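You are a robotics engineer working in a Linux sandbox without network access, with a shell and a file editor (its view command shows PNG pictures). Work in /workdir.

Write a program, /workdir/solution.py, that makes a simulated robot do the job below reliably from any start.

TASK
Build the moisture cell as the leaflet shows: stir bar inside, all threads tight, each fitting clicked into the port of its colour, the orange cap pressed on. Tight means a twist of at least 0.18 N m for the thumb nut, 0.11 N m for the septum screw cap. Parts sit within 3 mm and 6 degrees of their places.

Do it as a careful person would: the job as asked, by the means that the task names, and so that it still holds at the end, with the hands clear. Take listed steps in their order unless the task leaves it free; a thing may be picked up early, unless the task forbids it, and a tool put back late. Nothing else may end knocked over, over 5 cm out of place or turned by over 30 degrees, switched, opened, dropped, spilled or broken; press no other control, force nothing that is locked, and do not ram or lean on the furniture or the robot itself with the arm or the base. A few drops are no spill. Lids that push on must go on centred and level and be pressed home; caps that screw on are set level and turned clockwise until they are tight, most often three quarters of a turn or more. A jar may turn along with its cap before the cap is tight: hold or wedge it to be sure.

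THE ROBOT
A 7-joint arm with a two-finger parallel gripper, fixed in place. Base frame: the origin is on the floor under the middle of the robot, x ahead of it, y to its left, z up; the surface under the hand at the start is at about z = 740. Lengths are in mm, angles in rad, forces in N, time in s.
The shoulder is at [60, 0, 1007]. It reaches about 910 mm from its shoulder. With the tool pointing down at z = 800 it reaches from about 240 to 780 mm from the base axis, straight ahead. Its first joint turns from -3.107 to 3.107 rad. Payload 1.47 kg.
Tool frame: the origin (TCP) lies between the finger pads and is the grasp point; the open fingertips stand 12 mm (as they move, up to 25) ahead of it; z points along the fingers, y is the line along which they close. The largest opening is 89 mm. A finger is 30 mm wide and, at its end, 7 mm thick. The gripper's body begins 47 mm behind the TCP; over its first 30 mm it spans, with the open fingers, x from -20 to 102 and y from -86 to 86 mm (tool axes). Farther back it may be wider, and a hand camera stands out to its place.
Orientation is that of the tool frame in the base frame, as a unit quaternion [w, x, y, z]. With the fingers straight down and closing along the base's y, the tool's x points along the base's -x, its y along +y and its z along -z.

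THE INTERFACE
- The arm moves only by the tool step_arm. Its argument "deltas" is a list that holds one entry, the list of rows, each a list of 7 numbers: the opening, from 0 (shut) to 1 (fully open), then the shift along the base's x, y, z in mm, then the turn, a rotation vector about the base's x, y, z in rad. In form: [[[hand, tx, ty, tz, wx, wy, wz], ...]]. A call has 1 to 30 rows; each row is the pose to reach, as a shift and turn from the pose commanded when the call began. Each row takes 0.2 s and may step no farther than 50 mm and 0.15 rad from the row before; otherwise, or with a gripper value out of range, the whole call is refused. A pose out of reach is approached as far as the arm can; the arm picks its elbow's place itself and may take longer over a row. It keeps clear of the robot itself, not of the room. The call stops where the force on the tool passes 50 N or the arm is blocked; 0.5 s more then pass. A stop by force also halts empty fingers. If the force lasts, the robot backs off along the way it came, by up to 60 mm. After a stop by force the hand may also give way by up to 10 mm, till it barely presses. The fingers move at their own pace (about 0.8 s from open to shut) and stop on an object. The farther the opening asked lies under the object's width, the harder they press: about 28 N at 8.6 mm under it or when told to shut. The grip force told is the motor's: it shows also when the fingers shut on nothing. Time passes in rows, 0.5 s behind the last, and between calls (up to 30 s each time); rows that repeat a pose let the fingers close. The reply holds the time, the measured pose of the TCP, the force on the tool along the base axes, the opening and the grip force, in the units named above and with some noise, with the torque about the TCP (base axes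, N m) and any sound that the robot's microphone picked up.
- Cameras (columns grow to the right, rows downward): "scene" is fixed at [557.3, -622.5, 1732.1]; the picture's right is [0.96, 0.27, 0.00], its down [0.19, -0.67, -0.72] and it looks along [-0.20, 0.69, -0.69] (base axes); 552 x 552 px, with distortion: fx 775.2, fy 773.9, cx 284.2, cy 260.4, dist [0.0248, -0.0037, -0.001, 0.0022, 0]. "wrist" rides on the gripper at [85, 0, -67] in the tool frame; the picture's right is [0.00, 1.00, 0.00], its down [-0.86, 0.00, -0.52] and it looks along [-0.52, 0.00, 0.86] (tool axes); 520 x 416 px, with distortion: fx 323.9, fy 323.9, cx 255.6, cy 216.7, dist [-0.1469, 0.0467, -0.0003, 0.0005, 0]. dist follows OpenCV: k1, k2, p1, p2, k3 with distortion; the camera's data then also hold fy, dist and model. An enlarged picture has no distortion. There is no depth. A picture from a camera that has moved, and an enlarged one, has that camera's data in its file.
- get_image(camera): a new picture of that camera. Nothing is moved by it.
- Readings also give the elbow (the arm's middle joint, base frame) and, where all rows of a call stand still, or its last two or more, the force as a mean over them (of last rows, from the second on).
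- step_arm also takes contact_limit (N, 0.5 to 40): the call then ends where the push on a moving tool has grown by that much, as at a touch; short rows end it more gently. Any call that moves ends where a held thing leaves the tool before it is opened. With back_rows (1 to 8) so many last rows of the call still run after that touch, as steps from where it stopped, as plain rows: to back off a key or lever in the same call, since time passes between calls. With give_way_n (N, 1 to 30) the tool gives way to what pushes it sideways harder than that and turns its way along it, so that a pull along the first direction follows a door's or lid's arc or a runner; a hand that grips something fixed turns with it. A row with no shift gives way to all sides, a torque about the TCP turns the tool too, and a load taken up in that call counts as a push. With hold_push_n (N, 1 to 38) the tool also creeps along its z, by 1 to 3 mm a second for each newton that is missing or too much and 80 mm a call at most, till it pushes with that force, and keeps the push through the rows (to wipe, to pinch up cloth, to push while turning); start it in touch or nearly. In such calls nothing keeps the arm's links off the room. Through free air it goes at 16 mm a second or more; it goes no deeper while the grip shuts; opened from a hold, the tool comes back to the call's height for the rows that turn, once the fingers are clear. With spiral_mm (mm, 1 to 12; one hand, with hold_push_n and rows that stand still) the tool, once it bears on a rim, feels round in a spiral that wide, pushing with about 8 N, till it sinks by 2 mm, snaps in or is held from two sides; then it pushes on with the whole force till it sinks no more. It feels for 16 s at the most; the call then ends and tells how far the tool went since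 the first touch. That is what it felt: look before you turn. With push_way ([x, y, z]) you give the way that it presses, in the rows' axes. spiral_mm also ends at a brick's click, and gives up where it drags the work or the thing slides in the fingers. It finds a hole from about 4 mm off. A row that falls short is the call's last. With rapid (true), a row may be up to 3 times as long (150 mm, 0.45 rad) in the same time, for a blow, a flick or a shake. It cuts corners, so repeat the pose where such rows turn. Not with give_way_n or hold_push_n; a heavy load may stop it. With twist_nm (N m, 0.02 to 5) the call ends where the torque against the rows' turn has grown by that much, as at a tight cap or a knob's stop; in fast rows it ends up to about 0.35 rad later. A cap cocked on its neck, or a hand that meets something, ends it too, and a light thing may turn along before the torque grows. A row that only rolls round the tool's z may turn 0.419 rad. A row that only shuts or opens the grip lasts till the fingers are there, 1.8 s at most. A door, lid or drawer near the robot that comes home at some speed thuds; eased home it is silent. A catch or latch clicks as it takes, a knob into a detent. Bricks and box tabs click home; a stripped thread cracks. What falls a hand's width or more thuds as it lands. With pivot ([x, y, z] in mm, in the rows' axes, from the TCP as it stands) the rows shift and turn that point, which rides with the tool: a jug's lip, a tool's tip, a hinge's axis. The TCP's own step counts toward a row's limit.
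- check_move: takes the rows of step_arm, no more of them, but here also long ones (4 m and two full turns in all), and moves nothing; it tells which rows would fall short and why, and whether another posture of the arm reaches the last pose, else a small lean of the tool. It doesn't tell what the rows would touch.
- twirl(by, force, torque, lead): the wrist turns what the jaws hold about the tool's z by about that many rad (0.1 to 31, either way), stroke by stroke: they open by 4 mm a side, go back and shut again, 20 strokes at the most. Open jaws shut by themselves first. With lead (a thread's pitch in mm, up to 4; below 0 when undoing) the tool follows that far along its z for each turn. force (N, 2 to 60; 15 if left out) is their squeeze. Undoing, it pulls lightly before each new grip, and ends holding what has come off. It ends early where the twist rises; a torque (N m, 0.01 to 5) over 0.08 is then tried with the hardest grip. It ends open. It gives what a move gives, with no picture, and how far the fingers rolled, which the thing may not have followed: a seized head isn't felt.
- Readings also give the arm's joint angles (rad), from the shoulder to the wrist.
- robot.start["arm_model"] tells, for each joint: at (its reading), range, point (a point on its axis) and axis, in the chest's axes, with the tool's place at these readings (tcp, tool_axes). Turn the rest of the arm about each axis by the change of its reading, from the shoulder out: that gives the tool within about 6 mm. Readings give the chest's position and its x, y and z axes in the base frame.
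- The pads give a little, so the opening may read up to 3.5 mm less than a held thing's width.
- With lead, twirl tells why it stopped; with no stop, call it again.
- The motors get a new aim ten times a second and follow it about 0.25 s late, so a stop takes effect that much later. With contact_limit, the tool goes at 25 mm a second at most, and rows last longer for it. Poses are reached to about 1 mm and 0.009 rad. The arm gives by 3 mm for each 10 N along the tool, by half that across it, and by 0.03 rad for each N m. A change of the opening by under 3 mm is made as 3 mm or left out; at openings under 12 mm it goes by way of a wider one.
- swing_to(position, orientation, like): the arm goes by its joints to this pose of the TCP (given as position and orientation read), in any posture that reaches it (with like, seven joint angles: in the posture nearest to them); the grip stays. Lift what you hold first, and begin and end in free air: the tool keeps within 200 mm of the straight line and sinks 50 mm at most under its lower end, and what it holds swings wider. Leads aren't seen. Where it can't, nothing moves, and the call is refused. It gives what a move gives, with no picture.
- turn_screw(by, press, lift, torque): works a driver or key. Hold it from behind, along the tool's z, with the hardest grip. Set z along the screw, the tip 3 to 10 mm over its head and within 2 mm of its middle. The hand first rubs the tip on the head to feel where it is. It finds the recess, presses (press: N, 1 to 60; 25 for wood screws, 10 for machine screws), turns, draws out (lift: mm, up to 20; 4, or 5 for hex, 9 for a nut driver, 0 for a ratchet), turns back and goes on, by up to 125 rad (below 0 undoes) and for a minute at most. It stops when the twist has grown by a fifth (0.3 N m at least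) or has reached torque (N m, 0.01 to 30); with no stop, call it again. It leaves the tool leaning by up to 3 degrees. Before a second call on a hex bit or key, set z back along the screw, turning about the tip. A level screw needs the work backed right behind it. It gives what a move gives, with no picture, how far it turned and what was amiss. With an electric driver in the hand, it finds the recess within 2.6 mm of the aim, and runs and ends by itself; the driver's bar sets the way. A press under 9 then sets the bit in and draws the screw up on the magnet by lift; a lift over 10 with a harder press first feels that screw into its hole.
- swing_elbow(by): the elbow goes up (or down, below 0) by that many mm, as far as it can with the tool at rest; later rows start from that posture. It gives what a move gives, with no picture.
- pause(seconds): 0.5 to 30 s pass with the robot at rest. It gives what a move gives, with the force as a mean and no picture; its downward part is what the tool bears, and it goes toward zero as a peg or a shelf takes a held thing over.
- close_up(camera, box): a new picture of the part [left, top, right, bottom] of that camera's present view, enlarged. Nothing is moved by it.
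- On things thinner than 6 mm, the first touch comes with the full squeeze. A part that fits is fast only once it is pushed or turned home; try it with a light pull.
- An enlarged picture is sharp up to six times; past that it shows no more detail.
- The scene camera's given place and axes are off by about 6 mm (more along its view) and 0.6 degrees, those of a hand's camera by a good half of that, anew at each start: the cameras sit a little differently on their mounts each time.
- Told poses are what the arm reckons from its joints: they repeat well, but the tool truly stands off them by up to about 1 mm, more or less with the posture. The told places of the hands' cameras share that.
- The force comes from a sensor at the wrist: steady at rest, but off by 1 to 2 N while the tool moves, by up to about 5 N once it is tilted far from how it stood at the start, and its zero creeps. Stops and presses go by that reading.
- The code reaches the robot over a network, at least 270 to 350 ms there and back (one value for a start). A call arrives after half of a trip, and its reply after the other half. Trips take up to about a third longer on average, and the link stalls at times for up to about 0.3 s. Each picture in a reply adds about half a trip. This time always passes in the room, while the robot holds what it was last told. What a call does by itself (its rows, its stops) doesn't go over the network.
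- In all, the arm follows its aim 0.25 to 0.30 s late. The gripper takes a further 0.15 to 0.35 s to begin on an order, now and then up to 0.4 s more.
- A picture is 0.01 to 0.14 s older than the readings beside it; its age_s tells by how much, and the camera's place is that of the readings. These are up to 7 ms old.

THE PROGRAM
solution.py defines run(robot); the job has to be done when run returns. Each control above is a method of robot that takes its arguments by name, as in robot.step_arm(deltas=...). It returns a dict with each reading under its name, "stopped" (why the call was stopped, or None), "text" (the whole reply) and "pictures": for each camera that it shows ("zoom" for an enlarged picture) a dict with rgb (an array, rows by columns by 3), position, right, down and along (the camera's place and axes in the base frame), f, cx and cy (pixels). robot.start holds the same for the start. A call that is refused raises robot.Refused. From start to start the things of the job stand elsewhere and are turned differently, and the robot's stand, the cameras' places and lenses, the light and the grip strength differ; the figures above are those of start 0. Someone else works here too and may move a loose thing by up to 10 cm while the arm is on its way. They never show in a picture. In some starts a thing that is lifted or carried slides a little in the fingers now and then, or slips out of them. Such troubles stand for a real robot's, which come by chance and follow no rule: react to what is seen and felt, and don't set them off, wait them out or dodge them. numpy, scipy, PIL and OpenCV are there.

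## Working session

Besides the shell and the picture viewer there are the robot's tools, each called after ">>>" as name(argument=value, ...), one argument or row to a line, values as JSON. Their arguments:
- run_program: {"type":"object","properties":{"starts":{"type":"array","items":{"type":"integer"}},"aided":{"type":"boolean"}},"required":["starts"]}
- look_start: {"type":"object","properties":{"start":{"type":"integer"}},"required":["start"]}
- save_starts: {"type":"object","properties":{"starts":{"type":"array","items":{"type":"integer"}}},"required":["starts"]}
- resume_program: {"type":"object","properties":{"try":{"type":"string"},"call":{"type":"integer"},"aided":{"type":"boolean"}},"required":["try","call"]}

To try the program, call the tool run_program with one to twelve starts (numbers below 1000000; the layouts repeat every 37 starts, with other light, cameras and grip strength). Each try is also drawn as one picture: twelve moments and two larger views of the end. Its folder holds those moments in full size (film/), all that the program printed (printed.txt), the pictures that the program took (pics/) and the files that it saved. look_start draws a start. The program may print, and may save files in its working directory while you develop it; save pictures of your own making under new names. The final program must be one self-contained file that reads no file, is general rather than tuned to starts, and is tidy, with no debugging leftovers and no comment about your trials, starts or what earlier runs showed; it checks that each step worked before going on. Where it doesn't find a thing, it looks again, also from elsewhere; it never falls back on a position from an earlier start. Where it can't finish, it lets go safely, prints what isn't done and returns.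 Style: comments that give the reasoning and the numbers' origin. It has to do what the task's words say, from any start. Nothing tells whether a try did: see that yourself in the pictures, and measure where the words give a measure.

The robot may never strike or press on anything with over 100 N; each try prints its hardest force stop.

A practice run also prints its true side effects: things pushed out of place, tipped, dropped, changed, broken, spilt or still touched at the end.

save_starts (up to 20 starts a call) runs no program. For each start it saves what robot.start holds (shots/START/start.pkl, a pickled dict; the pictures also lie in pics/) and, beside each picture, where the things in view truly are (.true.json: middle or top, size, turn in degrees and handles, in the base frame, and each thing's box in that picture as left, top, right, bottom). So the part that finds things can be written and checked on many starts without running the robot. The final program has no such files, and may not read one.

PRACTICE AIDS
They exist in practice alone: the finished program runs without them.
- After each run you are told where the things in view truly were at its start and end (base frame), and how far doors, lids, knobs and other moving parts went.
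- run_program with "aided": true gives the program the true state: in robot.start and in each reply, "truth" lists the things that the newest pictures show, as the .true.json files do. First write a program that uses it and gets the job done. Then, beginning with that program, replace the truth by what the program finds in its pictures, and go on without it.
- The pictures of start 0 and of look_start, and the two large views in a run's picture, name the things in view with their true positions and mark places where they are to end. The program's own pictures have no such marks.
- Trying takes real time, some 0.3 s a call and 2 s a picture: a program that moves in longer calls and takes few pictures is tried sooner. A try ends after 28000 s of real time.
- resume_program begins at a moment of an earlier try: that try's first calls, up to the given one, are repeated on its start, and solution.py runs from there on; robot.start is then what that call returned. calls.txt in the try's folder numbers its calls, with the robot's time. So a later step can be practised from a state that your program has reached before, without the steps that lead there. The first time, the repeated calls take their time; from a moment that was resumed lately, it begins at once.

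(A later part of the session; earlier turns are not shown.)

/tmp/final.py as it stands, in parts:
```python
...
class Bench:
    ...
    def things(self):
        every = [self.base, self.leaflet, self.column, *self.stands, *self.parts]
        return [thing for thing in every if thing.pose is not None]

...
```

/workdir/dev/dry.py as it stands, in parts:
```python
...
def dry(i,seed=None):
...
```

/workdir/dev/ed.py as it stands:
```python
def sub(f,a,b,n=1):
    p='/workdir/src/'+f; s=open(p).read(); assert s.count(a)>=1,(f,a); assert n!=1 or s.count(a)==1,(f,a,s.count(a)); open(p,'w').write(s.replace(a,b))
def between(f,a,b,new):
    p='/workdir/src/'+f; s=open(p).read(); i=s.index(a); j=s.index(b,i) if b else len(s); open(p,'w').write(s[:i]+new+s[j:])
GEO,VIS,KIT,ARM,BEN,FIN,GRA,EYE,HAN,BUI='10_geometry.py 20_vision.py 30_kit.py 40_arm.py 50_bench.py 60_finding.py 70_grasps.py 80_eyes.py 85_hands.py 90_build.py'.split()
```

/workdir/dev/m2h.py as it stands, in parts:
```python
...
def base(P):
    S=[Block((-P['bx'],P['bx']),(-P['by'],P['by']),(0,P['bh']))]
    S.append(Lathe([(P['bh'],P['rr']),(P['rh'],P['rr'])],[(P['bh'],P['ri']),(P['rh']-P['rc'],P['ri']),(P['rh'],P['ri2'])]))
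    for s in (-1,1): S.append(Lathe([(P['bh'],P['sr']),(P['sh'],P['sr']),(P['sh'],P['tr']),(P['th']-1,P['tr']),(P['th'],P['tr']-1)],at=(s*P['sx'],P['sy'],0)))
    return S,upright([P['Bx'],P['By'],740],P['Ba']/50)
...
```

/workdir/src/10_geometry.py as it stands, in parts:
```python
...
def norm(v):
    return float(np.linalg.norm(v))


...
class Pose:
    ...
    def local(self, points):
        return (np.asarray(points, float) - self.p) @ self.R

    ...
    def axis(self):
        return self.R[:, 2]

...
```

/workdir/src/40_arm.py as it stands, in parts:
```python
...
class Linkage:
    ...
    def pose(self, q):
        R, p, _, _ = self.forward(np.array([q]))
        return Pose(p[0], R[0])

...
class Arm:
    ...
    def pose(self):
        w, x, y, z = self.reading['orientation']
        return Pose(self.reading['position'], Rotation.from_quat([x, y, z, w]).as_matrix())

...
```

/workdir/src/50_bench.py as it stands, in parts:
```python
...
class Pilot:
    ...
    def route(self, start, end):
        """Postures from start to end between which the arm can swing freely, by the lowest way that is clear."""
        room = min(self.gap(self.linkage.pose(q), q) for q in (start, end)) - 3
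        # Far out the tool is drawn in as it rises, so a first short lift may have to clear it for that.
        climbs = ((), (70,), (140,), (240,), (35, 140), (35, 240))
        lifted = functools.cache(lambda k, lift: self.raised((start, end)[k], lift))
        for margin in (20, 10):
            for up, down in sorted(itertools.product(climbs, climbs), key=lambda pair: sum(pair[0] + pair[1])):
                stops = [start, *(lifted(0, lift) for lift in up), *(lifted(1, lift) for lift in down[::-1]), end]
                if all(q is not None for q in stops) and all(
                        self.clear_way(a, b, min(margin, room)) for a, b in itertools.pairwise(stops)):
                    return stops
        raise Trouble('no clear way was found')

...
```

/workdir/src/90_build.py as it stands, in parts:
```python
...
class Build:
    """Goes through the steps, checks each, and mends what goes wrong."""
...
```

```bash
cd /workdir/dev; cat > _e.py <<'E'
from ed import *
sub(BEN,"""        for margin in (20, 10):
            for up, down in sorted(itertools.product(climbs, climbs), key=lambda pair: sum(pair[0] + pair[1])):
                stops = [start, *(lifted(0, lift) for lift in up), *(lifted(1, lift) for lift in down[::-1]), end]
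""","""        # The last resort leads by a posture with the hand drawn in, some 400 mm over the bench.
        hub = (start + end) / 2 * [1, 0, 0, 0, 0, 0, 1] + [0, -0.35, 0, 1.9, 0, 1.55, 0]
        for margin, via in ((20, []), (10, []), (10, [hub])):
            for up, down in sorted(itertools.product(climbs, climbs), key=lambda pair: sum(pair[0] + pair[1])):
                stops = [start, *(lifted(0, lift) for lift in up), *via, *(lifted(1, lift) for lift in down[::-1]), end]
""")
E
python _e.py; python dry.py 1:521 | cut -c1-300
cat > t71.py <<'E'
from dry import *
import dry
def cs(s):
    b=s.bench
    for t in b.things():
        print(t.kind.name, b.base.pose.local(t.middle).round(), t.pose.axis.round(2), round(norm((t.middle-s.arm.linkage.shoulder)[:2])))
    print(b.base.pose.yaw)
    raise SystemExit
Build.clear_site=cs
dry.dry(3,536)
E
python t71.py
```

```text
1 521 ok 298 calls 38s | park drying tube; HIT hand/glass cell in stir bar -10.4; HIT hand/glass cell in seal ring -4.2; HIT load/glass cell in dosing tip -10.3; HIT load/glass cell in electrode -10.3; HIT load/glass cell in drain tube -10.3
base [ 0.  0. 65.] [0. 0. 1.] 585
leaflet [ 31. 312. 133.] [0. 0. 1.] 897
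robot [  -5. -585.  108.] [0. 0. 1.] 0
rack [218.  55.  33.] [0. 0. 1.] 678
stopper stand [270. -69.  15.] [0. 0. 1.] 585
septum stand [-260.  -86.    8.] [0. 0. 1.] 560
sieve stand [ 191. -174.   14.] [0. 0. 1.] 455
lid [-354.   38.   15.] [0. 0. 1.] 714
seal ring [-146. -152.    7.] [0. 0. 1.] 455
drain tube [218.  55.  56.] [0. 0. 1.] 678
dosing tip [267.  46.  56.] [0. 0. 1.] 688
electrode [169.  64.  59.] [0. 0. 1.] 672
port stopper [  10. -152.    9.] [-1.   -0.01  0.  ] 433
drying tube [-78.  94.  11.] [ 0.98 -0.2   0.  ] 683
orange cap [-151.  -16.   13.] [0. 0. 1.] 587
sieve cartridge [133. -39.  29.] [0. 0. 1.] 563
septum [111. 111.   9.] [0. 0. 1.] 705
glass cell [386. -14.  37.] [0. 0. 1.] 692
thumb nut [142. -76.   9.] [0. 0. 1.] 530
thumb nut [ 407. -116.    9.] [0. 0. 1.] 624
septum screw cap [-143.  -73.   11.] [0. 0. 1.] 530
stir bar [169. 120.   5.] [-0.74  0.67  0.  ] 726
-0.7893408586924159
```

```bash
cd /workdir; cat src/20_vision.py
```

```text
# ---------------------------------------------------------------- pictures and model fitting

# Hue (degrees), saturation and brightness of the kit's colours, with the bench taken as neutral and 1.
ANY = (-999, 999)
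SHADES = {'red': ((-12, 12), (0.4, 1), (0.4, 9)), 'brick': ((0, 18), (0.4, 1), (0.4, 9)),
          'orange': ((13, 34), (0.5, 1), (0.5, 9)), 'tan': ((22, 44), (0.18, 0.72), (0.45, 9)),
          'yellow': ((42, 62), (0.55, 1), (0.5, 9)), 'green': ((110, 155), (0.35, 1), (0.25, 9)),
          'blue': ((205, 245), (0.4, 1), (0.25, 9)), 'black': (ANY, (0, 0.4), (0, 0.78)),
          'grey': (ANY, (0, 0.16), (0.45, 1.7)), 'light': (ANY, (0, 0.16), (0.9, 9)),
          'pale': (ANY, (0, 0.16), (1.15, 9)), 'white': (ANY, (0, 0.16), (1.3, 9)),
          'dim': (ANY, (0, 0.3), (0.3, 1.15)), 'dark': (ANY, (0, 0.4), (0, 0.9))}


class View:
    """One picture with its camera, as told and as corrected."""

    def __init__(self, picture):
        self.rgb = np.asarray(picture['rgb'], np.float32)
        self.size = np.array(self.rgb.shape[1::-1])
        self.focal = np.array([picture['f'], picture.get('fy', picture['f'])])
        self.centre = np.array([picture['cx'], picture['cy']])
        self.lens = np.array(picture.get('dist', np.zeros(5)), float)
        axes = np.column_stack([picture['right'], picture['down'], picture['along']])
        self.told = Pose(picture['position'], Rotation.from_matrix(axes).as_matrix())
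        self.camera = self.told
        self.tool = None
        self.fingers = []  # the robot's own fingers and
        self.screens = []  # whatever else may stand in the way, each as (solids, pose)
        self.bench_colour = np.median(self.rgb.reshape(-1, 3), axis=0)
        self.maps = {}
        self.explained = None  # a mask of the edges that belong to known things

    @property
    def eye(self):
        return self.camera.p

    def project(self, points, camera=None):
        q = (camera or self.camera).local(points)
        depth = np.maximum(q[..., 2], 1e-3)
        x, y = np.clip(q[..., 0] / depth, -1.6, 1.6), np.clip(q[..., 1] / depth, -1.6, 1.6)
        k1, k2, p1, p2, k3 = self.lens
        r2 = x * x + y * y
        radial = 1 + r2 * (k1 + r2 * (k2 + r2 * k3))
        bent = np.stack([x * radial + 2 * p1 * x * y + p2 * (r2 + 2 * x * x),
                         y * radial + p1 * (r2 + 2 * y * y) + 2 * p2 * x * y], -1)
        return bent * self.focal + self.centre

    def at_height(self, pixel, z):
        """Where the ray through a pixel meets the level z."""
        K = np.array([[self.focal[0], 0, self.centre[0]], [0, self.focal[1], self.centre[1]], [0, 0, 1]])
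        x, y = cv2.undistortPoints(np.array([[pixel]], float), K, self.lens)[0, 0]
        ray = self.camera.R @ [x, y, 1]
        return self.eye + ray * (z - self.eye[2]) / ray[2]

    def scale(self, point):
        """Pixels per mm at a point."""
        return self.focal[0] / max(self.camera.local(point)[2], 1.0)

    def shows(self, pixels, border=2):
        return ((pixels >= border) & (pixels < self.size - 1 - border)).all(-1)

    def sees(self, points, border=2):
        """Which points are in the picture with nothing in their way."""
        seen = self.shows(self.project(points), border)
        for solids, pose in self.fingers + self.screens:
            if seen.any():
                seen[seen] = ~hidden(pose.local(points[seen]), pose.local(self.eye), solids)
        return seen

    def covered(self, things, margin=0.0):
        """A mask of the pixels that things, as (solids, pose), take up with a margin in mm."""
        mask = np.zeros(self.rgb.shape[:2], np.uint8)
        for solids, pose in things:
            for solid in solids:
                points = pose(solid.edges(pose.local(self.eye), 8)[0])
                points = points[self.camera.local(points)[:, 2] > 15]
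                if len(points) > 2:
                    rim = cv2.convexHull(np.round(self.project(points)).astype(np.int32))
                    cv2.fillConvexPoly(mask, rim, 1)
                    cv2.polylines(mask, [rim], True, 1, 1 + min(60, round(2 * margin * self.scale(points.mean(0)))))
        return mask > 0

    def balance(self, things):
        """Finds the bench's colour over the picture: a smooth surface through the pixels between things."""
        free = ~self.covered(self.fingers + things, 4)[::6, ::6]
        if free.mean() < 0.05:
            return
        v, u = np.mgrid[-1:1:self.size[1] * 1j, -1:1:self.size[0] * 1j]
        terms = np.stack([np.ones_like(u), u, v, u * u, u * v, v * v], -1)
        known, seen = terms[::6, ::6][free], np.log(cv2.blur(self.rgb, (5, 5))[::6, ::6][free] + 1)
        miss = seen - np.median(seen, axis=0)
        for tolerance in (0.2, 0.12, 0.08):
            weighted = known.T / (1 + (miss ** 2).mean(1) / tolerance ** 2) ** 2
            surface = np.linalg.solve(weighted @ known + np.diag([0, 1, 1, 3, 3, 3]), weighted @ seen)
            miss = seen - known @ surface
        self.bench_colour = np.exp(terms @ surface)
        self.maps.clear()

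    def discount(self, things):
        """Blanks the fingers and the edges of known things, so that no other model is matched to them."""
        self.explained = self.covered(self.fingers, 1).astype(np.uint8)
        for solids, pose in things:
            if self.camera.local(pose.p)[2] > 50:
                points, tangents = outline(solids, pose, self.eye, 4)
                dashes = np.round(self.project(pose(points[:, None] + tangents[:, None] * [[-2.5], [2.5]])))
                cv2.polylines(self.explained, dashes.astype(np.int32), False, 1, round(1 + 2 * self.scale(pose.p)))
        self.maps = {key: image for key, image in self.maps.items() if key[0] != 'slopes'}

    def shrunk(self, image, shrink):
        return cv2.resize(image, None, fx=1 / shrink, fy=1 / shrink, interpolation=cv2.INTER_AREA)

    def hsv(self, shrink):
        if ('hsv', shrink) not in self.maps:
            ratio = self.shrunk((self.rgb / self.bench_colour).astype(np.float32), shrink)
            hsv = cv2.cvtColor(cv2.GaussianBlur(ratio, (0, 0), 0.6), cv2.COLOR_RGB2HSV)
            hsv[..., 0] -= 360 * (hsv[..., 0] > 300)
            self.maps['hsv', shrink] = hsv
        return self.maps['hsv', shrink]

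    def shade(self, colour, shrink=1):
        """How well (0 to 1) each pixel has a colour."""
        if (colour, shrink) not in self.maps:
            (low, high), hsv = np.transpose(SHADES[colour]), self.hsv(shrink)
            outside = np.maximum(low - hsv, hsv - high) / [6, 0.12, 0.2]
            self.maps[colour, shrink] = np.clip(1 - outside, 0, 1).prod(-1).astype(np.float32)
        return self.maps[colour, shrink]

    def slopes(self, shrink):
        """For eight directions, how clearly (0 to 1) an edge with that normal passes each pixel."""
        if ('slopes', shrink) not in self.maps:
            smooth = cv2.GaussianBlur(toned(self.shrunk(self.rgb, shrink)), (0, 0), 0.9)
            gx, gy = (cv2.Sobel(smooth, cv2.CV_32F, dx, 1 - dx) / 3 for dx in (1, 0))
            raw = [np.sqrt(((gx * math.cos(a) + gy * math.sin(a)) ** 2).mean(-1))
                   for a in np.arange(8) * math.pi / 8]
            # Taking off the crosswise slope discounts print, grain and edges that run another way.
            clean = [np.maximum(raw[k] - raw[(k + 4) % 8] - 1, 0) for k in range(8)]
            maps = np.array([m / (m + 9) for m in clean], np.float32)
            if self.explained is not None:
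                maps *= 1 - cv2.dilate(self.shrunk(self.explained, shrink), np.ones((3, 3)))
            self.maps['slopes', shrink] = maps
        return self.maps['slopes', shrink]

    def sample(self, pixels):
        return cv2.remap(self.rgb, pixels.astype(np.float32), None, cv2.INTER_LINEAR, borderMode=cv2.BORDER_REPLICATE)

    def normals(self, points, tangents):
        """Pixels of edge points and the unit normals of the edges there."""
        pixels = self.project(points)
        along = unit(self.project(points + 0.1 * tangents) - pixels)
        return pixels, np.column_stack([-along[:, 1], along[:, 0]])


def toned(rgb):
    """Square-root tone scale: edges between two dark faces count nearly as much as bright ones."""
    return np.sqrt(np.maximum(rgb, 0) + 12) * 22


def find_edges(view, pixels, normals, reach):
    """The strongest near colour step along each normal: its offset in pixels and its height."""
    steps = np.arange(-math.ceil(reach) - 4, math.ceil(reach) + 4.1, 0.5)
    along = normals[:, ::-1] * [1, -1]
    line = pixels[:, None] + steps[None, :, None] * normals[:, None]
    profile = toned(sum(view.sample(line + k * along[:, None]) for k in (-2, -1, 0, 1, 2)) / 5)
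    slope = ndimage.gaussian_filter1d(profile, 2.0, axis=1, order=1, mode='nearest')
    strength = np.sqrt((slope ** 2).mean(-1)) * 6
    mid, before, after = strength[:, 1:-1], strength[:, :-2], strength[:, 2:]
    offsets = steps[1:-1]
    peak = (mid >= before) & (mid > after) & (np.abs(offsets) <= reach)
    best = np.argmax(peak * np.sqrt(mid) * np.exp(-(offsets / reach) ** 2), axis=1)
    k = np.arange(len(best))
    a, b, c = before[k, best], mid[k, best], after[k, best]
    fine = np.clip(0.25 * (a - c) / np.minimum(a - 2 * b + c, -1e-6), -0.25, 0.25)
    return offsets[best] + fine, b * peak[k, best]


def match_edges(view, solids, pose, reach_mm):
    """Pairs the visible model edges with the picture's: own points, found pixels, normals, weights."""
    scale = view.scale(pose.p)
    points, tangents = outline(solids, pose, view.eye, max(0.9, 4 / scale))
    pixels, normals = view.normals(pose(points), tangents @ pose.R.T)
    keep = view.sees(pose(points), 4)
    points, pixels, normals = points[keep], pixels[keep], normals[keep]
    if not len(points):
        return points, pixels, normals, np.zeros(0)
    offsets, strength = find_edges(view, pixels, normals, max(reach_mm * scale, 1.8))
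    # Grain gives steps of about 3 on this tone scale; true edges give 10 and more.
    return points, pixels + offsets[:, None] * normals, normals, np.clip((strength - 4) / 14, 0, 1)


def solve(misfit, x, weights, softness, stiffness):
    """Gauss-Newton with Cauchy weights; `stiffness` ties each unknown weakly to zero."""
    for _ in range(4):
        r = misfit(x)
        J = np.column_stack([(misfit(x + 1e-4 * e) - r) / 1e-4 for e in np.eye(len(x))])
        w = weights / (1 + (r / softness) ** 2)
        A = J.T @ (J * w[:, None]) + np.diag(stiffness)
        x = x - np.linalg.solve(A, J.T @ (w * r) + stiffness * x)
    return x


def nudged(pose, freedom, x, about):
    """The pose after moving by x along the freedoms: rows of (shift in mm, turn in rad about `about`)."""
    move = x @ freedom
    return pose.turned(turn(move[3:]), about).shifted(move[:3])


def freedoms(shifts=(), turns=()):
    """Turns are scaled to 1/30 rad a unit, so that a unit moves a part's edge by about 1 mm."""
    return np.array([[*s, 0, 0, 0] for s in shifts] + [[0, 0, 0, *np.divide(t, 30)] for t in turns], float)


def middle_of(solids):
    corners = np.vstack([solid.corners() for solid in solids])
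    return (corners.min(0) + corners.max(0)) / 2


def fit(views, solids, pose, freedom, reaches=(1.5, 0.8, 0.4, 0.3), stiffness=0.002):
    """Moves a model along its freedoms till its edges lie on those of the pictures.

    Gives the pose and the share of the model's edges that the pictures bear out."""
    start, about = pose, pose(middle_of(solids))
    x = np.zeros(len(freedom))
    stiffness = np.broadcast_to(stiffness, x.shape)
    for reach in reaches:
        pairs = [match_edges(view, solids, pose, reach) for view in views]
        weights = np.concatenate([pair[3] for pair in pairs])
        if weights.sum() < 6:
            return start, 0.0
        scales = [view.scale(about) for view in views]

        def misfit(y):
            moved = nudged(start, freedom, y, about)
            return np.concatenate([((view.project(moved(points)) - found) * normals).sum(1) / scale
                                   for view, scale, (points, found, normals, _) in zip(views, scales, pairs)])

        pixel = np.concatenate([np.full(len(pair[3]), 1 / scale) for pair, scale in zip(pairs, scales)])
        x = solve(misfit, x, weights, np.maximum(reach / 3, 0.5 * pixel), stiffness)
        pose = nudged(start, freedom, x, about)
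    close = np.abs(misfit(x)) < np.maximum(0.25, 0.9 * pixel)
    return pose, float((close * np.minimum(weights * 3, 1)).mean())


def score_map(view, solids, skin, pose, radius, grain):
    """Slides a model over a picture, up to `radius` mm either way in steps of about `grain`.

    Gives the scores (0 to 1), the pixels to a step and the share of the model that is in sight. A score
    is the clearness of the edges under the outline, lessened where the skin's colours are wrong."""
    scale = view.scale(pose(middle_of(solids)))
    shrink = max(1, int(scale * grain + 0.3))
    n = math.ceil(radius * scale / shrink)
    blank = np.zeros((2 * n + 1, 2 * n + 1), np.float32)

    def mean_of(maps, pixels):
        total = blank.copy()
        for image, (u, v) in zip(maps, np.round((pixels + 0.5) / shrink - 0.5).astype(int).tolist()):
            left, top = max(u - n, 0), max(v - n, 0)
            patch = image[top:v + n + 1, left:u + n + 1]
            top, left = top - v + n, left - u + n
            total[top:top + patch.shape[0], left:left + patch.shape[1]] += patch
        return total / len(pixels)

    points, tangents = outline(solids, pose, view.eye, max(1.5, 2.5 * shrink / scale))
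    seen = view.sees(pose(points))
    if seen.sum() < 8:
        return blank, shrink, 0.0
    share = seen.mean()
    pixels, normals = view.normals(pose(points[seen]), tangents[seen] @ pose.R.T)
    ways = np.round(np.arctan2(normals[:, 1], normals[:, 0]) * 8 / math.pi).astype(int) % 8
    scores = mean_of([view.slopes(shrink)[way] for way in ways], pixels)
    if skin:
        colours, spots = skin
        seen = view.sees(pose(spots)) & ~hidden(spots, pose.local(view.eye), solids)
        if not seen.any():
            return blank, shrink, 0.0
        shades = [view.shade(colour, shrink) for colour in colours[seen]]
        scores *= mean_of(shades, view.project(pose(spots[seen]))) ** 2
    return scores, shrink, share


def sweep(view, solids, skin, pose, radius, grain):
    """The best shift of a model in pixels, its score and the share of the model that is in sight."""
    scores, shrink, share = score_map(view, solids, skin, pose, radius, grain)
    v, u = np.unravel_index(np.argmax(scores), scores.shape)
    return (np.array([u, v], float) - len(scores) // 2) * shrink, float(scores[v, u]), share


def search(view, solids, skin, poses, radius, grain=0.5):
    """The best of some poses after sliding each on its level, and its score."""
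    best, best_score = poses[0], 0.0
    for pose in poses:
        shift, score, share = sweep(view, solids, skin, pose, radius, grain)
        score *= min(1, share / 0.6)  # a thing that is mostly out of sight proves little
        if score > best_score:
            middle = pose(middle_of(solids))
            best = pose.shifted(view.at_height(view.project(middle) + shift, middle[2]) - middle)
            best_score = score
    return best, best_score


def evidence(views, solids, skin, pose, slack=1.5):
    """How well all views that have a thing in sight bear its pose out (0 to 1)."""
    scores, shares = np.transpose([sweep(view, solids, skin, pose, slack, slack / 2)[1:] for view in views])
    return float(scores @ shares ** 2 / max(shares @ shares, 0.4))
```

```bash
cd /workdir; cat src/60_finding.py
```

```text
# ---------------------------------------------------------------- finding things

LEVEL_MOVES = freedoms([EX, EY], [UP])


def peaks(image, size):
    """The pixels where spots about `size` across stand out from their surroundings, clearest first."""
    spots = cv2.GaussianBlur(image, (0, 0), size / 2.8) - 0.8 * cv2.GaussianBlur(image, (0, 0), size)
    rows, columns = np.nonzero((spots >= cv2.dilate(spots, np.ones((int(size * 0.7) | 1,) * 2))) & (spots > 0.015))
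    return [np.array([columns[k], rows[k]], float) for k in np.argsort(-spots[rows, columns])[:60]]


def yaws_of(kind, rest):
    """Turns to try, so close that the ends of the thing are never over 3 mm off."""
    period, arm = (2 * math.pi, kind.height / 2) if rest in ('lying', 'tipped') else (kind.period, kind.radius)
    return np.linspace(0, period, max(1, math.ceil(period * arm / 6)), endpoint=False)


def attitudes(kind):
    """Orientations in which a part may have come to rest, so close that its ends are never over 7 mm off."""
    step = float(np.clip(10 / kind.size, 0.2, 0.4))
    steepest = 0.7 if kind in (LID, RING) else math.pi / 2 if kind in (BAR, SIEVE) else math.pi
    tilts = [turn(heading(way) * tilt) for tilt in np.linspace(0, steepest, math.ceil(steepest / step) + 1)
             for way in np.linspace(0, 2 * math.pi, max(1, round(2 * math.pi * math.sin(tilt) / step)), endpoint=False)]
    return [tilt @ turn(UP * spin) for tilt in tilts for spin in np.arange(0, kind.period or step, step)], step


def vote(views, kind, turns, points, grain):
    """For each of some orientations, the score and the pose at that one of some points where all views
    together show the thing best."""
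    centre, found = points.mean(0), []
    offsets = [view.project(points) - view.project(centre) for view in views]
    radii = [np.abs(offset).max() / view.scale(centre) + 2 * grain for view, offset in zip(views, offsets)]
    cells = {}
    for R in turns:
        total = 0
        for k, view in enumerate(views):
            scores, shrink, share = score_map(view, kind.solids, kind.skin, kind.placed(centre, R), radii[k], grain)
            if k not in cells:
                cells[k] = (np.round(offsets[k] / shrink).astype(int) + len(scores) // 2) @ [1, len(scores)]
            total = total + scores.ravel()[cells[k]] * min(1, share / 0.6)
        found.append((float(total.max()) / len(views), kind.placed(points[total.argmax()], R)))
    return sorted(found, key=lambda pair: -pair[0])


def calibrate(views, base):
    """The hand camera's true place on its mount, and the base's pose, from views of its ring and studs."""
    mount_moves, base_moves = freedoms(np.eye(3), np.eye(3) / 10), freedoms(np.eye(3), [UP])
    apparent = []
    for view in views:
        view.camera = view.told
        # The told camera is off by up to 12 mm, so each view first finds the base for itself.
        guesses = [base.shifted(view.camera.axis * depth) for depth in (-8, 0, 8)]
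        pose, _ = search(view, BASE_MARKS, None, guesses, 25, 0.8)
        apparent.append(fit([view], BASE_MARKS, pose, base_moves, (3, 2, 1, 0.6))[0])

    def unpack(x):
        return nudged(Pose(), mount_moves, x[:6], np.zeros(3)), nudged(base, base_moves, x[6:], base.p)

    x = np.zeros(10)
    for reach, softness in ((0.8, 30), (1.5, 0.6), (1.0, 0.6), (0.6, 0.6), (0.4, 0.6)):
        pairs = [match_edges(view, BASE_MARKS, pose, reach) for view, pose in zip(views, apparent)]

        def misfit(y):
            mount, pose = unpack(y)
            return np.concatenate([((view.project(pose(points), view.told * mount) - found) * normals).sum(1)
                                   / view.scale(base.p) for view, (points, found, normals, _) in zip(views, pairs)])

        weights = np.concatenate([pair[3] for pair in pairs])
        for soft in (softness, 0.6):
            x = solve(misfit, x, weights, soft, np.full(10, 0.01))
        mount, pose = unpack(x)
        apparent = [pose] * len(views)
        for view in views:
            view.camera = view.told * mount
    return mount, pose, float(np.average(np.abs(misfit(x)) < 0.6, weights=weights + 0.1))


class Finder:
    """Finds things in wide pictures of the bench."""

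    def __init__(self, bench):
        self.bench = bench
        self.area = None  # the outline of the bench top

    def find_base(self, view):
        """The base shows as a blue ring, 68 mm across; the turn comes from its block and studs."""
        best, best_score, level = None, 0.3, self.bench.level
        blobs, _ = ndimage.label(ndimage.binary_dilation(view.shade('blue') > 0.3))
        for rows, columns in ndimage.find_objects(blobs):
            point = view.at_height([(columns.start + columns.stop) / 2, (rows.start + rows.stop) / 2], level + 40)
            if 50 < (columns.stop - columns.start) / view.scale(point) < 100:
                poses = [upright([*point[:2], level], yaw) for yaw in np.radians(np.arange(0, 360, 5))]
                pose, score = search(view, BASE.solids, None, poses, 8)
                if score > best_score:
                    best, best_score = fit([view], BASE.solids, pose, LEVEL_MOVES, (5, 3, 2))[0], score
        return best

    def find_leaflet(self, views):
        """The leaflet stands behind the base and faces it."""
        base = self.bench.base.pose
        view = min(views, key=lambda view: norm((view.eye - base.p)[:2]))
        pose = base * upright([0, 200, 0]) * LEAFLET_LEAN
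        for radius, span in ((130, 0.5), (45, 0.15), (12, 0.04)):
            poses = [pose.turned(turn(UP * yaw), pose.p) for yaw in np.linspace(-span, span, 25)]
            pose, _ = search(view, LEAFLET_FACE, None, poses, radius, radius / 25)
        self.bench.leaflet.pose = fit(views, LEAFLET_FACE, pose, LEVEL_MOVES, (4, 2))[0] * LEAFLET_LEAN.inverse()

    def find_area(self, views):
        """Outlines the bench: the patches of plain ground that reach up to the base."""
        base = self.bench.base.pose
        cells = base(np.moveaxis(np.mgrid[-700:700:4, -400:400:4, 0:1], 0, -1)[:, :, 0])
        votes = np.zeros(cells.shape[:2])
        for view in views:
            pixels = view.project(cells)
            u, v = np.moveaxis(np.clip(np.round(pixels), 0, view.size - 1).astype(int), -1, 0)
            _, saturation, brightness = np.moveaxis(view.hsv(1)[v, u], -1, 0)
            open_view = view.shows(pixels) & ~view.covered(view.fingers + self.bench.shapes(), 6)[v, u]
            votes += open_view * np.where((saturation < 0.1) & (np.abs(brightness - 1) < 0.22), 1, -1)
        patches, _ = ndimage.label(ndimage.binary_opening(votes > 0, iterations=3))
        beside_base = patches[np.linalg.norm(cells - base.p, axis=-1) < 220]
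        top = np.isin(patches, beside_base[beside_base > 0])
        self.area = cv2.boxPoints(cv2.minAreaRect(cells[top][:, :2].astype(np.float32)))

    def inside(self, point):
        """How far (mm) a point lies inside the bench's edge."""
        return cv2.pointPolygonTest(self.area, tuple(map(float, point[:2])), True)

    def seeds(self, views, kind):
        """Places worth trying, as (view, point): unexplained spots of the kind's colour and size."""
        size = 2 * min(kind.hull.half[:2])
        z = self.bench.level + min(kind.height, 3 * size)
        found = []
        for view in views:
            image = np.maximum(view.slopes(1).max(0) - 0.15, 0)
            if kind.skin:
                image = image * cv2.dilate(view.shade(kind.skin[0][0]), np.ones((3, 3)))
            image = image * ~view.covered(view.fingers + self.bench.shapes(self.holders(kind)), 2.5)
            scale = view.scale(view.at_height(view.centre, z))
            points = [view.at_height(pixel, z) for pixel in peaks(image, min(size, 16 if kind is LID else 99) * scale)]
            found += [(view, point) for point in points if self.inside(point) > 0][:6 if kind.period else 12]
        return found

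    def holders(self, kind):
        """The things that may take up the same place: the rack and what stands in it."""
        rack = self.bench.stands[0]
        if kind is rack.kind:
            return [part for part in self.bench.parts if 'racked' in part.kind.rests]
        return [rack] if 'racked' in kind.rests else []

    def find(self, thing, views, rests):
        """Looks for a thing in some views, and sets its pose if it is there. Gives the likeliest pose, if any."""
        kind, size = thing.kind, thing.kind.size

        def screen(point):
            for view in views:
                view.screens = self.bench.screens(view.eye, point, size)

        for view in views:
            view.discount(self.bench.shapes(self.holders(kind)))
        rough = []
        for (view, point), rest in itertools.product(self.seeds(views, kind), rests):
            screen(point)
            yaws = self.bench.base.pose.yaw + yaws_of(kind, rest)
            poses = [self.bench.resting(kind, rest, point, yaw) for yaw in yaws]
            rough.append(search(view, kind.solids, kind.skin, poses, 6 + 0.55 * size, size / 30))
        best, best_score = None, 0.15
        for pose, _ in sorted(rough, key=lambda found: -found[1])[:4 + 2 * len(rests)]:
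            screen(pose(kind.middle))
            pose, _ = fit(views, kind.solids, pose, LEVEL_MOVES, (3, 2, 1.5))
            score = evidence(views, kind.solids, kind.skin, pose)
            if score > best_score and self.plausible(kind, pose):
                best, best_score = pose, score
        if best:
            # A part that lies close to another thing has lost some edges along with that thing's.
            for view in views:
                view.discount([])
            screen(best(kind.middle))
            best_score = evidence(views, kind.solids, kind.skin, best)
        # Clear glass, and parts that stand half hidden in the rack, show fewer of their edges.
        thing.pose = best if best_score > (0.25 if kind is GLASS or 'racked' in rests else 0.35) else None
        note('find', kind.name, best_score)
        return best

    def find_fallen(self, thing, views, point, radius):
        """Looks for a part that may rest on or against other things, any way up, within a radius of a point."""
        bench, kind = self.bench, thing.kind
        grain, (turns, step) = float(np.clip(kind.size / 18, 1, 2.5)), attitudes(kind)
        across = np.arange(-radius, radius + 1, 2 * grain)
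        heights = np.arange(min(kind.hull.half), 150, 2 * grain) + bench.level
        points = np.stack(np.meshgrid(point[0] + across, point[1] + across, heights), -1).reshape(-1, 3)
        gaps = np.minimum(bench.gaps(points, 0, self.holders(kind), kind.size + 1), points[:, 2] - bench.level)
        # Its middle is neither inside another thing nor farther from all than its own size.
        points = points[(gaps > 2) & (gaps < kind.size) & ((points[:, 2] < bench.level + 50 + kind.size) | (gaps < 15))]
        for view in views:
            view.discount(bench.shapes(self.holders(kind)))
            view.screens = []
        rough = []
        for _, pose in vote(views, kind, turns, points, grain):
            if len(rough) < 8 and all(norm(pose(kind.middle) - other(kind.middle)) > 8
                                      or angle_between(pose.axis, other.axis) > 2 * step for other in rough):
                rough.append(pose)
        best, best_score = None, 0.0
        for pose in rough:
            for pose, score in self.refine(kind, views, pose, step / 2, grain / 2):
                if score > best_score and self.plausible(kind, pose):
                    best, best_score = pose, score
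        note('fallen', kind.name, best_score, best and (best(kind.middle), best.axis))
        thing.pose = best if best_score > 0.27 else None

    def refine(self, kind, views, pose, step, grain):
        """Fits a rough pose with all its freedoms, and laid flat if it nearly is; gives each with its score."""
        bench, middle, axes = self.bench, pose(kind.middle), pose.R.T[:3 if kind.period else 2]
        for view in views:
            view.screens = bench.screens(view.eye, middle, kind.size + 10)

        def fitted(turns, points, moves):
            found = vote(views, kind, turns, points, grain)[0][1]
            found, share = fit(views, kind.solids, found, moves, (3 * grain, 1.5, 1.0, 0.6, 0.4))
            return found, math.sqrt(share * evidence(views, kind.solids, kind.skin, found, 0.8))

        turns = [turn(np.array(x) @ axes) @ pose.R for x in itertools.product((-step, 0, step), repeat=len(axes))]
        offsets = np.array(list(itertools.product(range(-6, 7), repeat=3))) * 1.6 * grain
        if kind in (CAP, SCREW_CAP):  # their outlines hardly tell one end from the other
            turns += [R @ turn(EX * math.pi) for R in turns]
        pose, score = fitted(turns, middle + offsets, freedoms(np.eye(3), axes))
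        # Whatever doesn't rest flat has to lean on something.
        if bench.room(pose(husk(kind)), 0) < 4:
            yield pose, 0.9 * score
        for rest in kind.rests:
            flat = bench.resting(kind, rest, pose(kind.middle), bearing(pose.axis) if leans(pose) else pose.yaw)
            if angle_between(flat.axis, pose.axis) < 0.35 and norm(flat(kind.middle) - pose(kind.middle)) < 12:
                turns = [turn(UP * yaw) @ flat.R for yaw in (-step / 2, 0, step / 2)]
                yield fitted(turns, flat(kind.middle) + offsets[offsets[:, 2] == 0], LEVEL_MOVES)

    def plausible(self, kind, pose):
        """Whether a thing could be there: on the bench, and in nothing but a part that it may have pushed aside."""
        bench, middle, skip = self.bench, pose(kind.middle), self.holders(kind)
        points = pose(husk(kind))
        return (self.inside(middle) > -12 and bench.clearance(kind, pose) > -2.5
                and bench.room(middle[None], 0, skip) > 2.5 and bench.room(points, 0, skip) > -14
                and bench.room(points, 0, skip + bench.parts) > -2.5)

    def recheck(self, thing, views):
        """Corrects the record of a loose part that may have been pushed aside."""
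        pose, middle, thing.pose = thing.pose, thing.middle, None
        self.find(thing, views, thing.kind.rests)
        if thing.pose is None or not 4 < norm(thing.middle - middle) < 80:
            thing.pose = pose
```

```bash
cd /workdir/dev; rm -rf /tmp/src_032; cp -r ../src /tmp/src_032; python final.py /workdir/solution.py; cd ..; wc -l solution.py; grep -n "note(\|open(\|pickle\|DEV\|truth" solution.py | head; python -c "import solution"; grep -n "^import\|^from" solution.py
```

```text
unused [('run', 2520)]
unused local edges {'eye'}
False 2527 lines; long: []
2527 solution.py
10:import collections
11:import contextlib
12:import functools
13:import itertools
14:import math
16:import cv2
17:import numpy as np
18:from scipy import linalg, ndimage
19:from scipy.spatial.transform import Rotation
```

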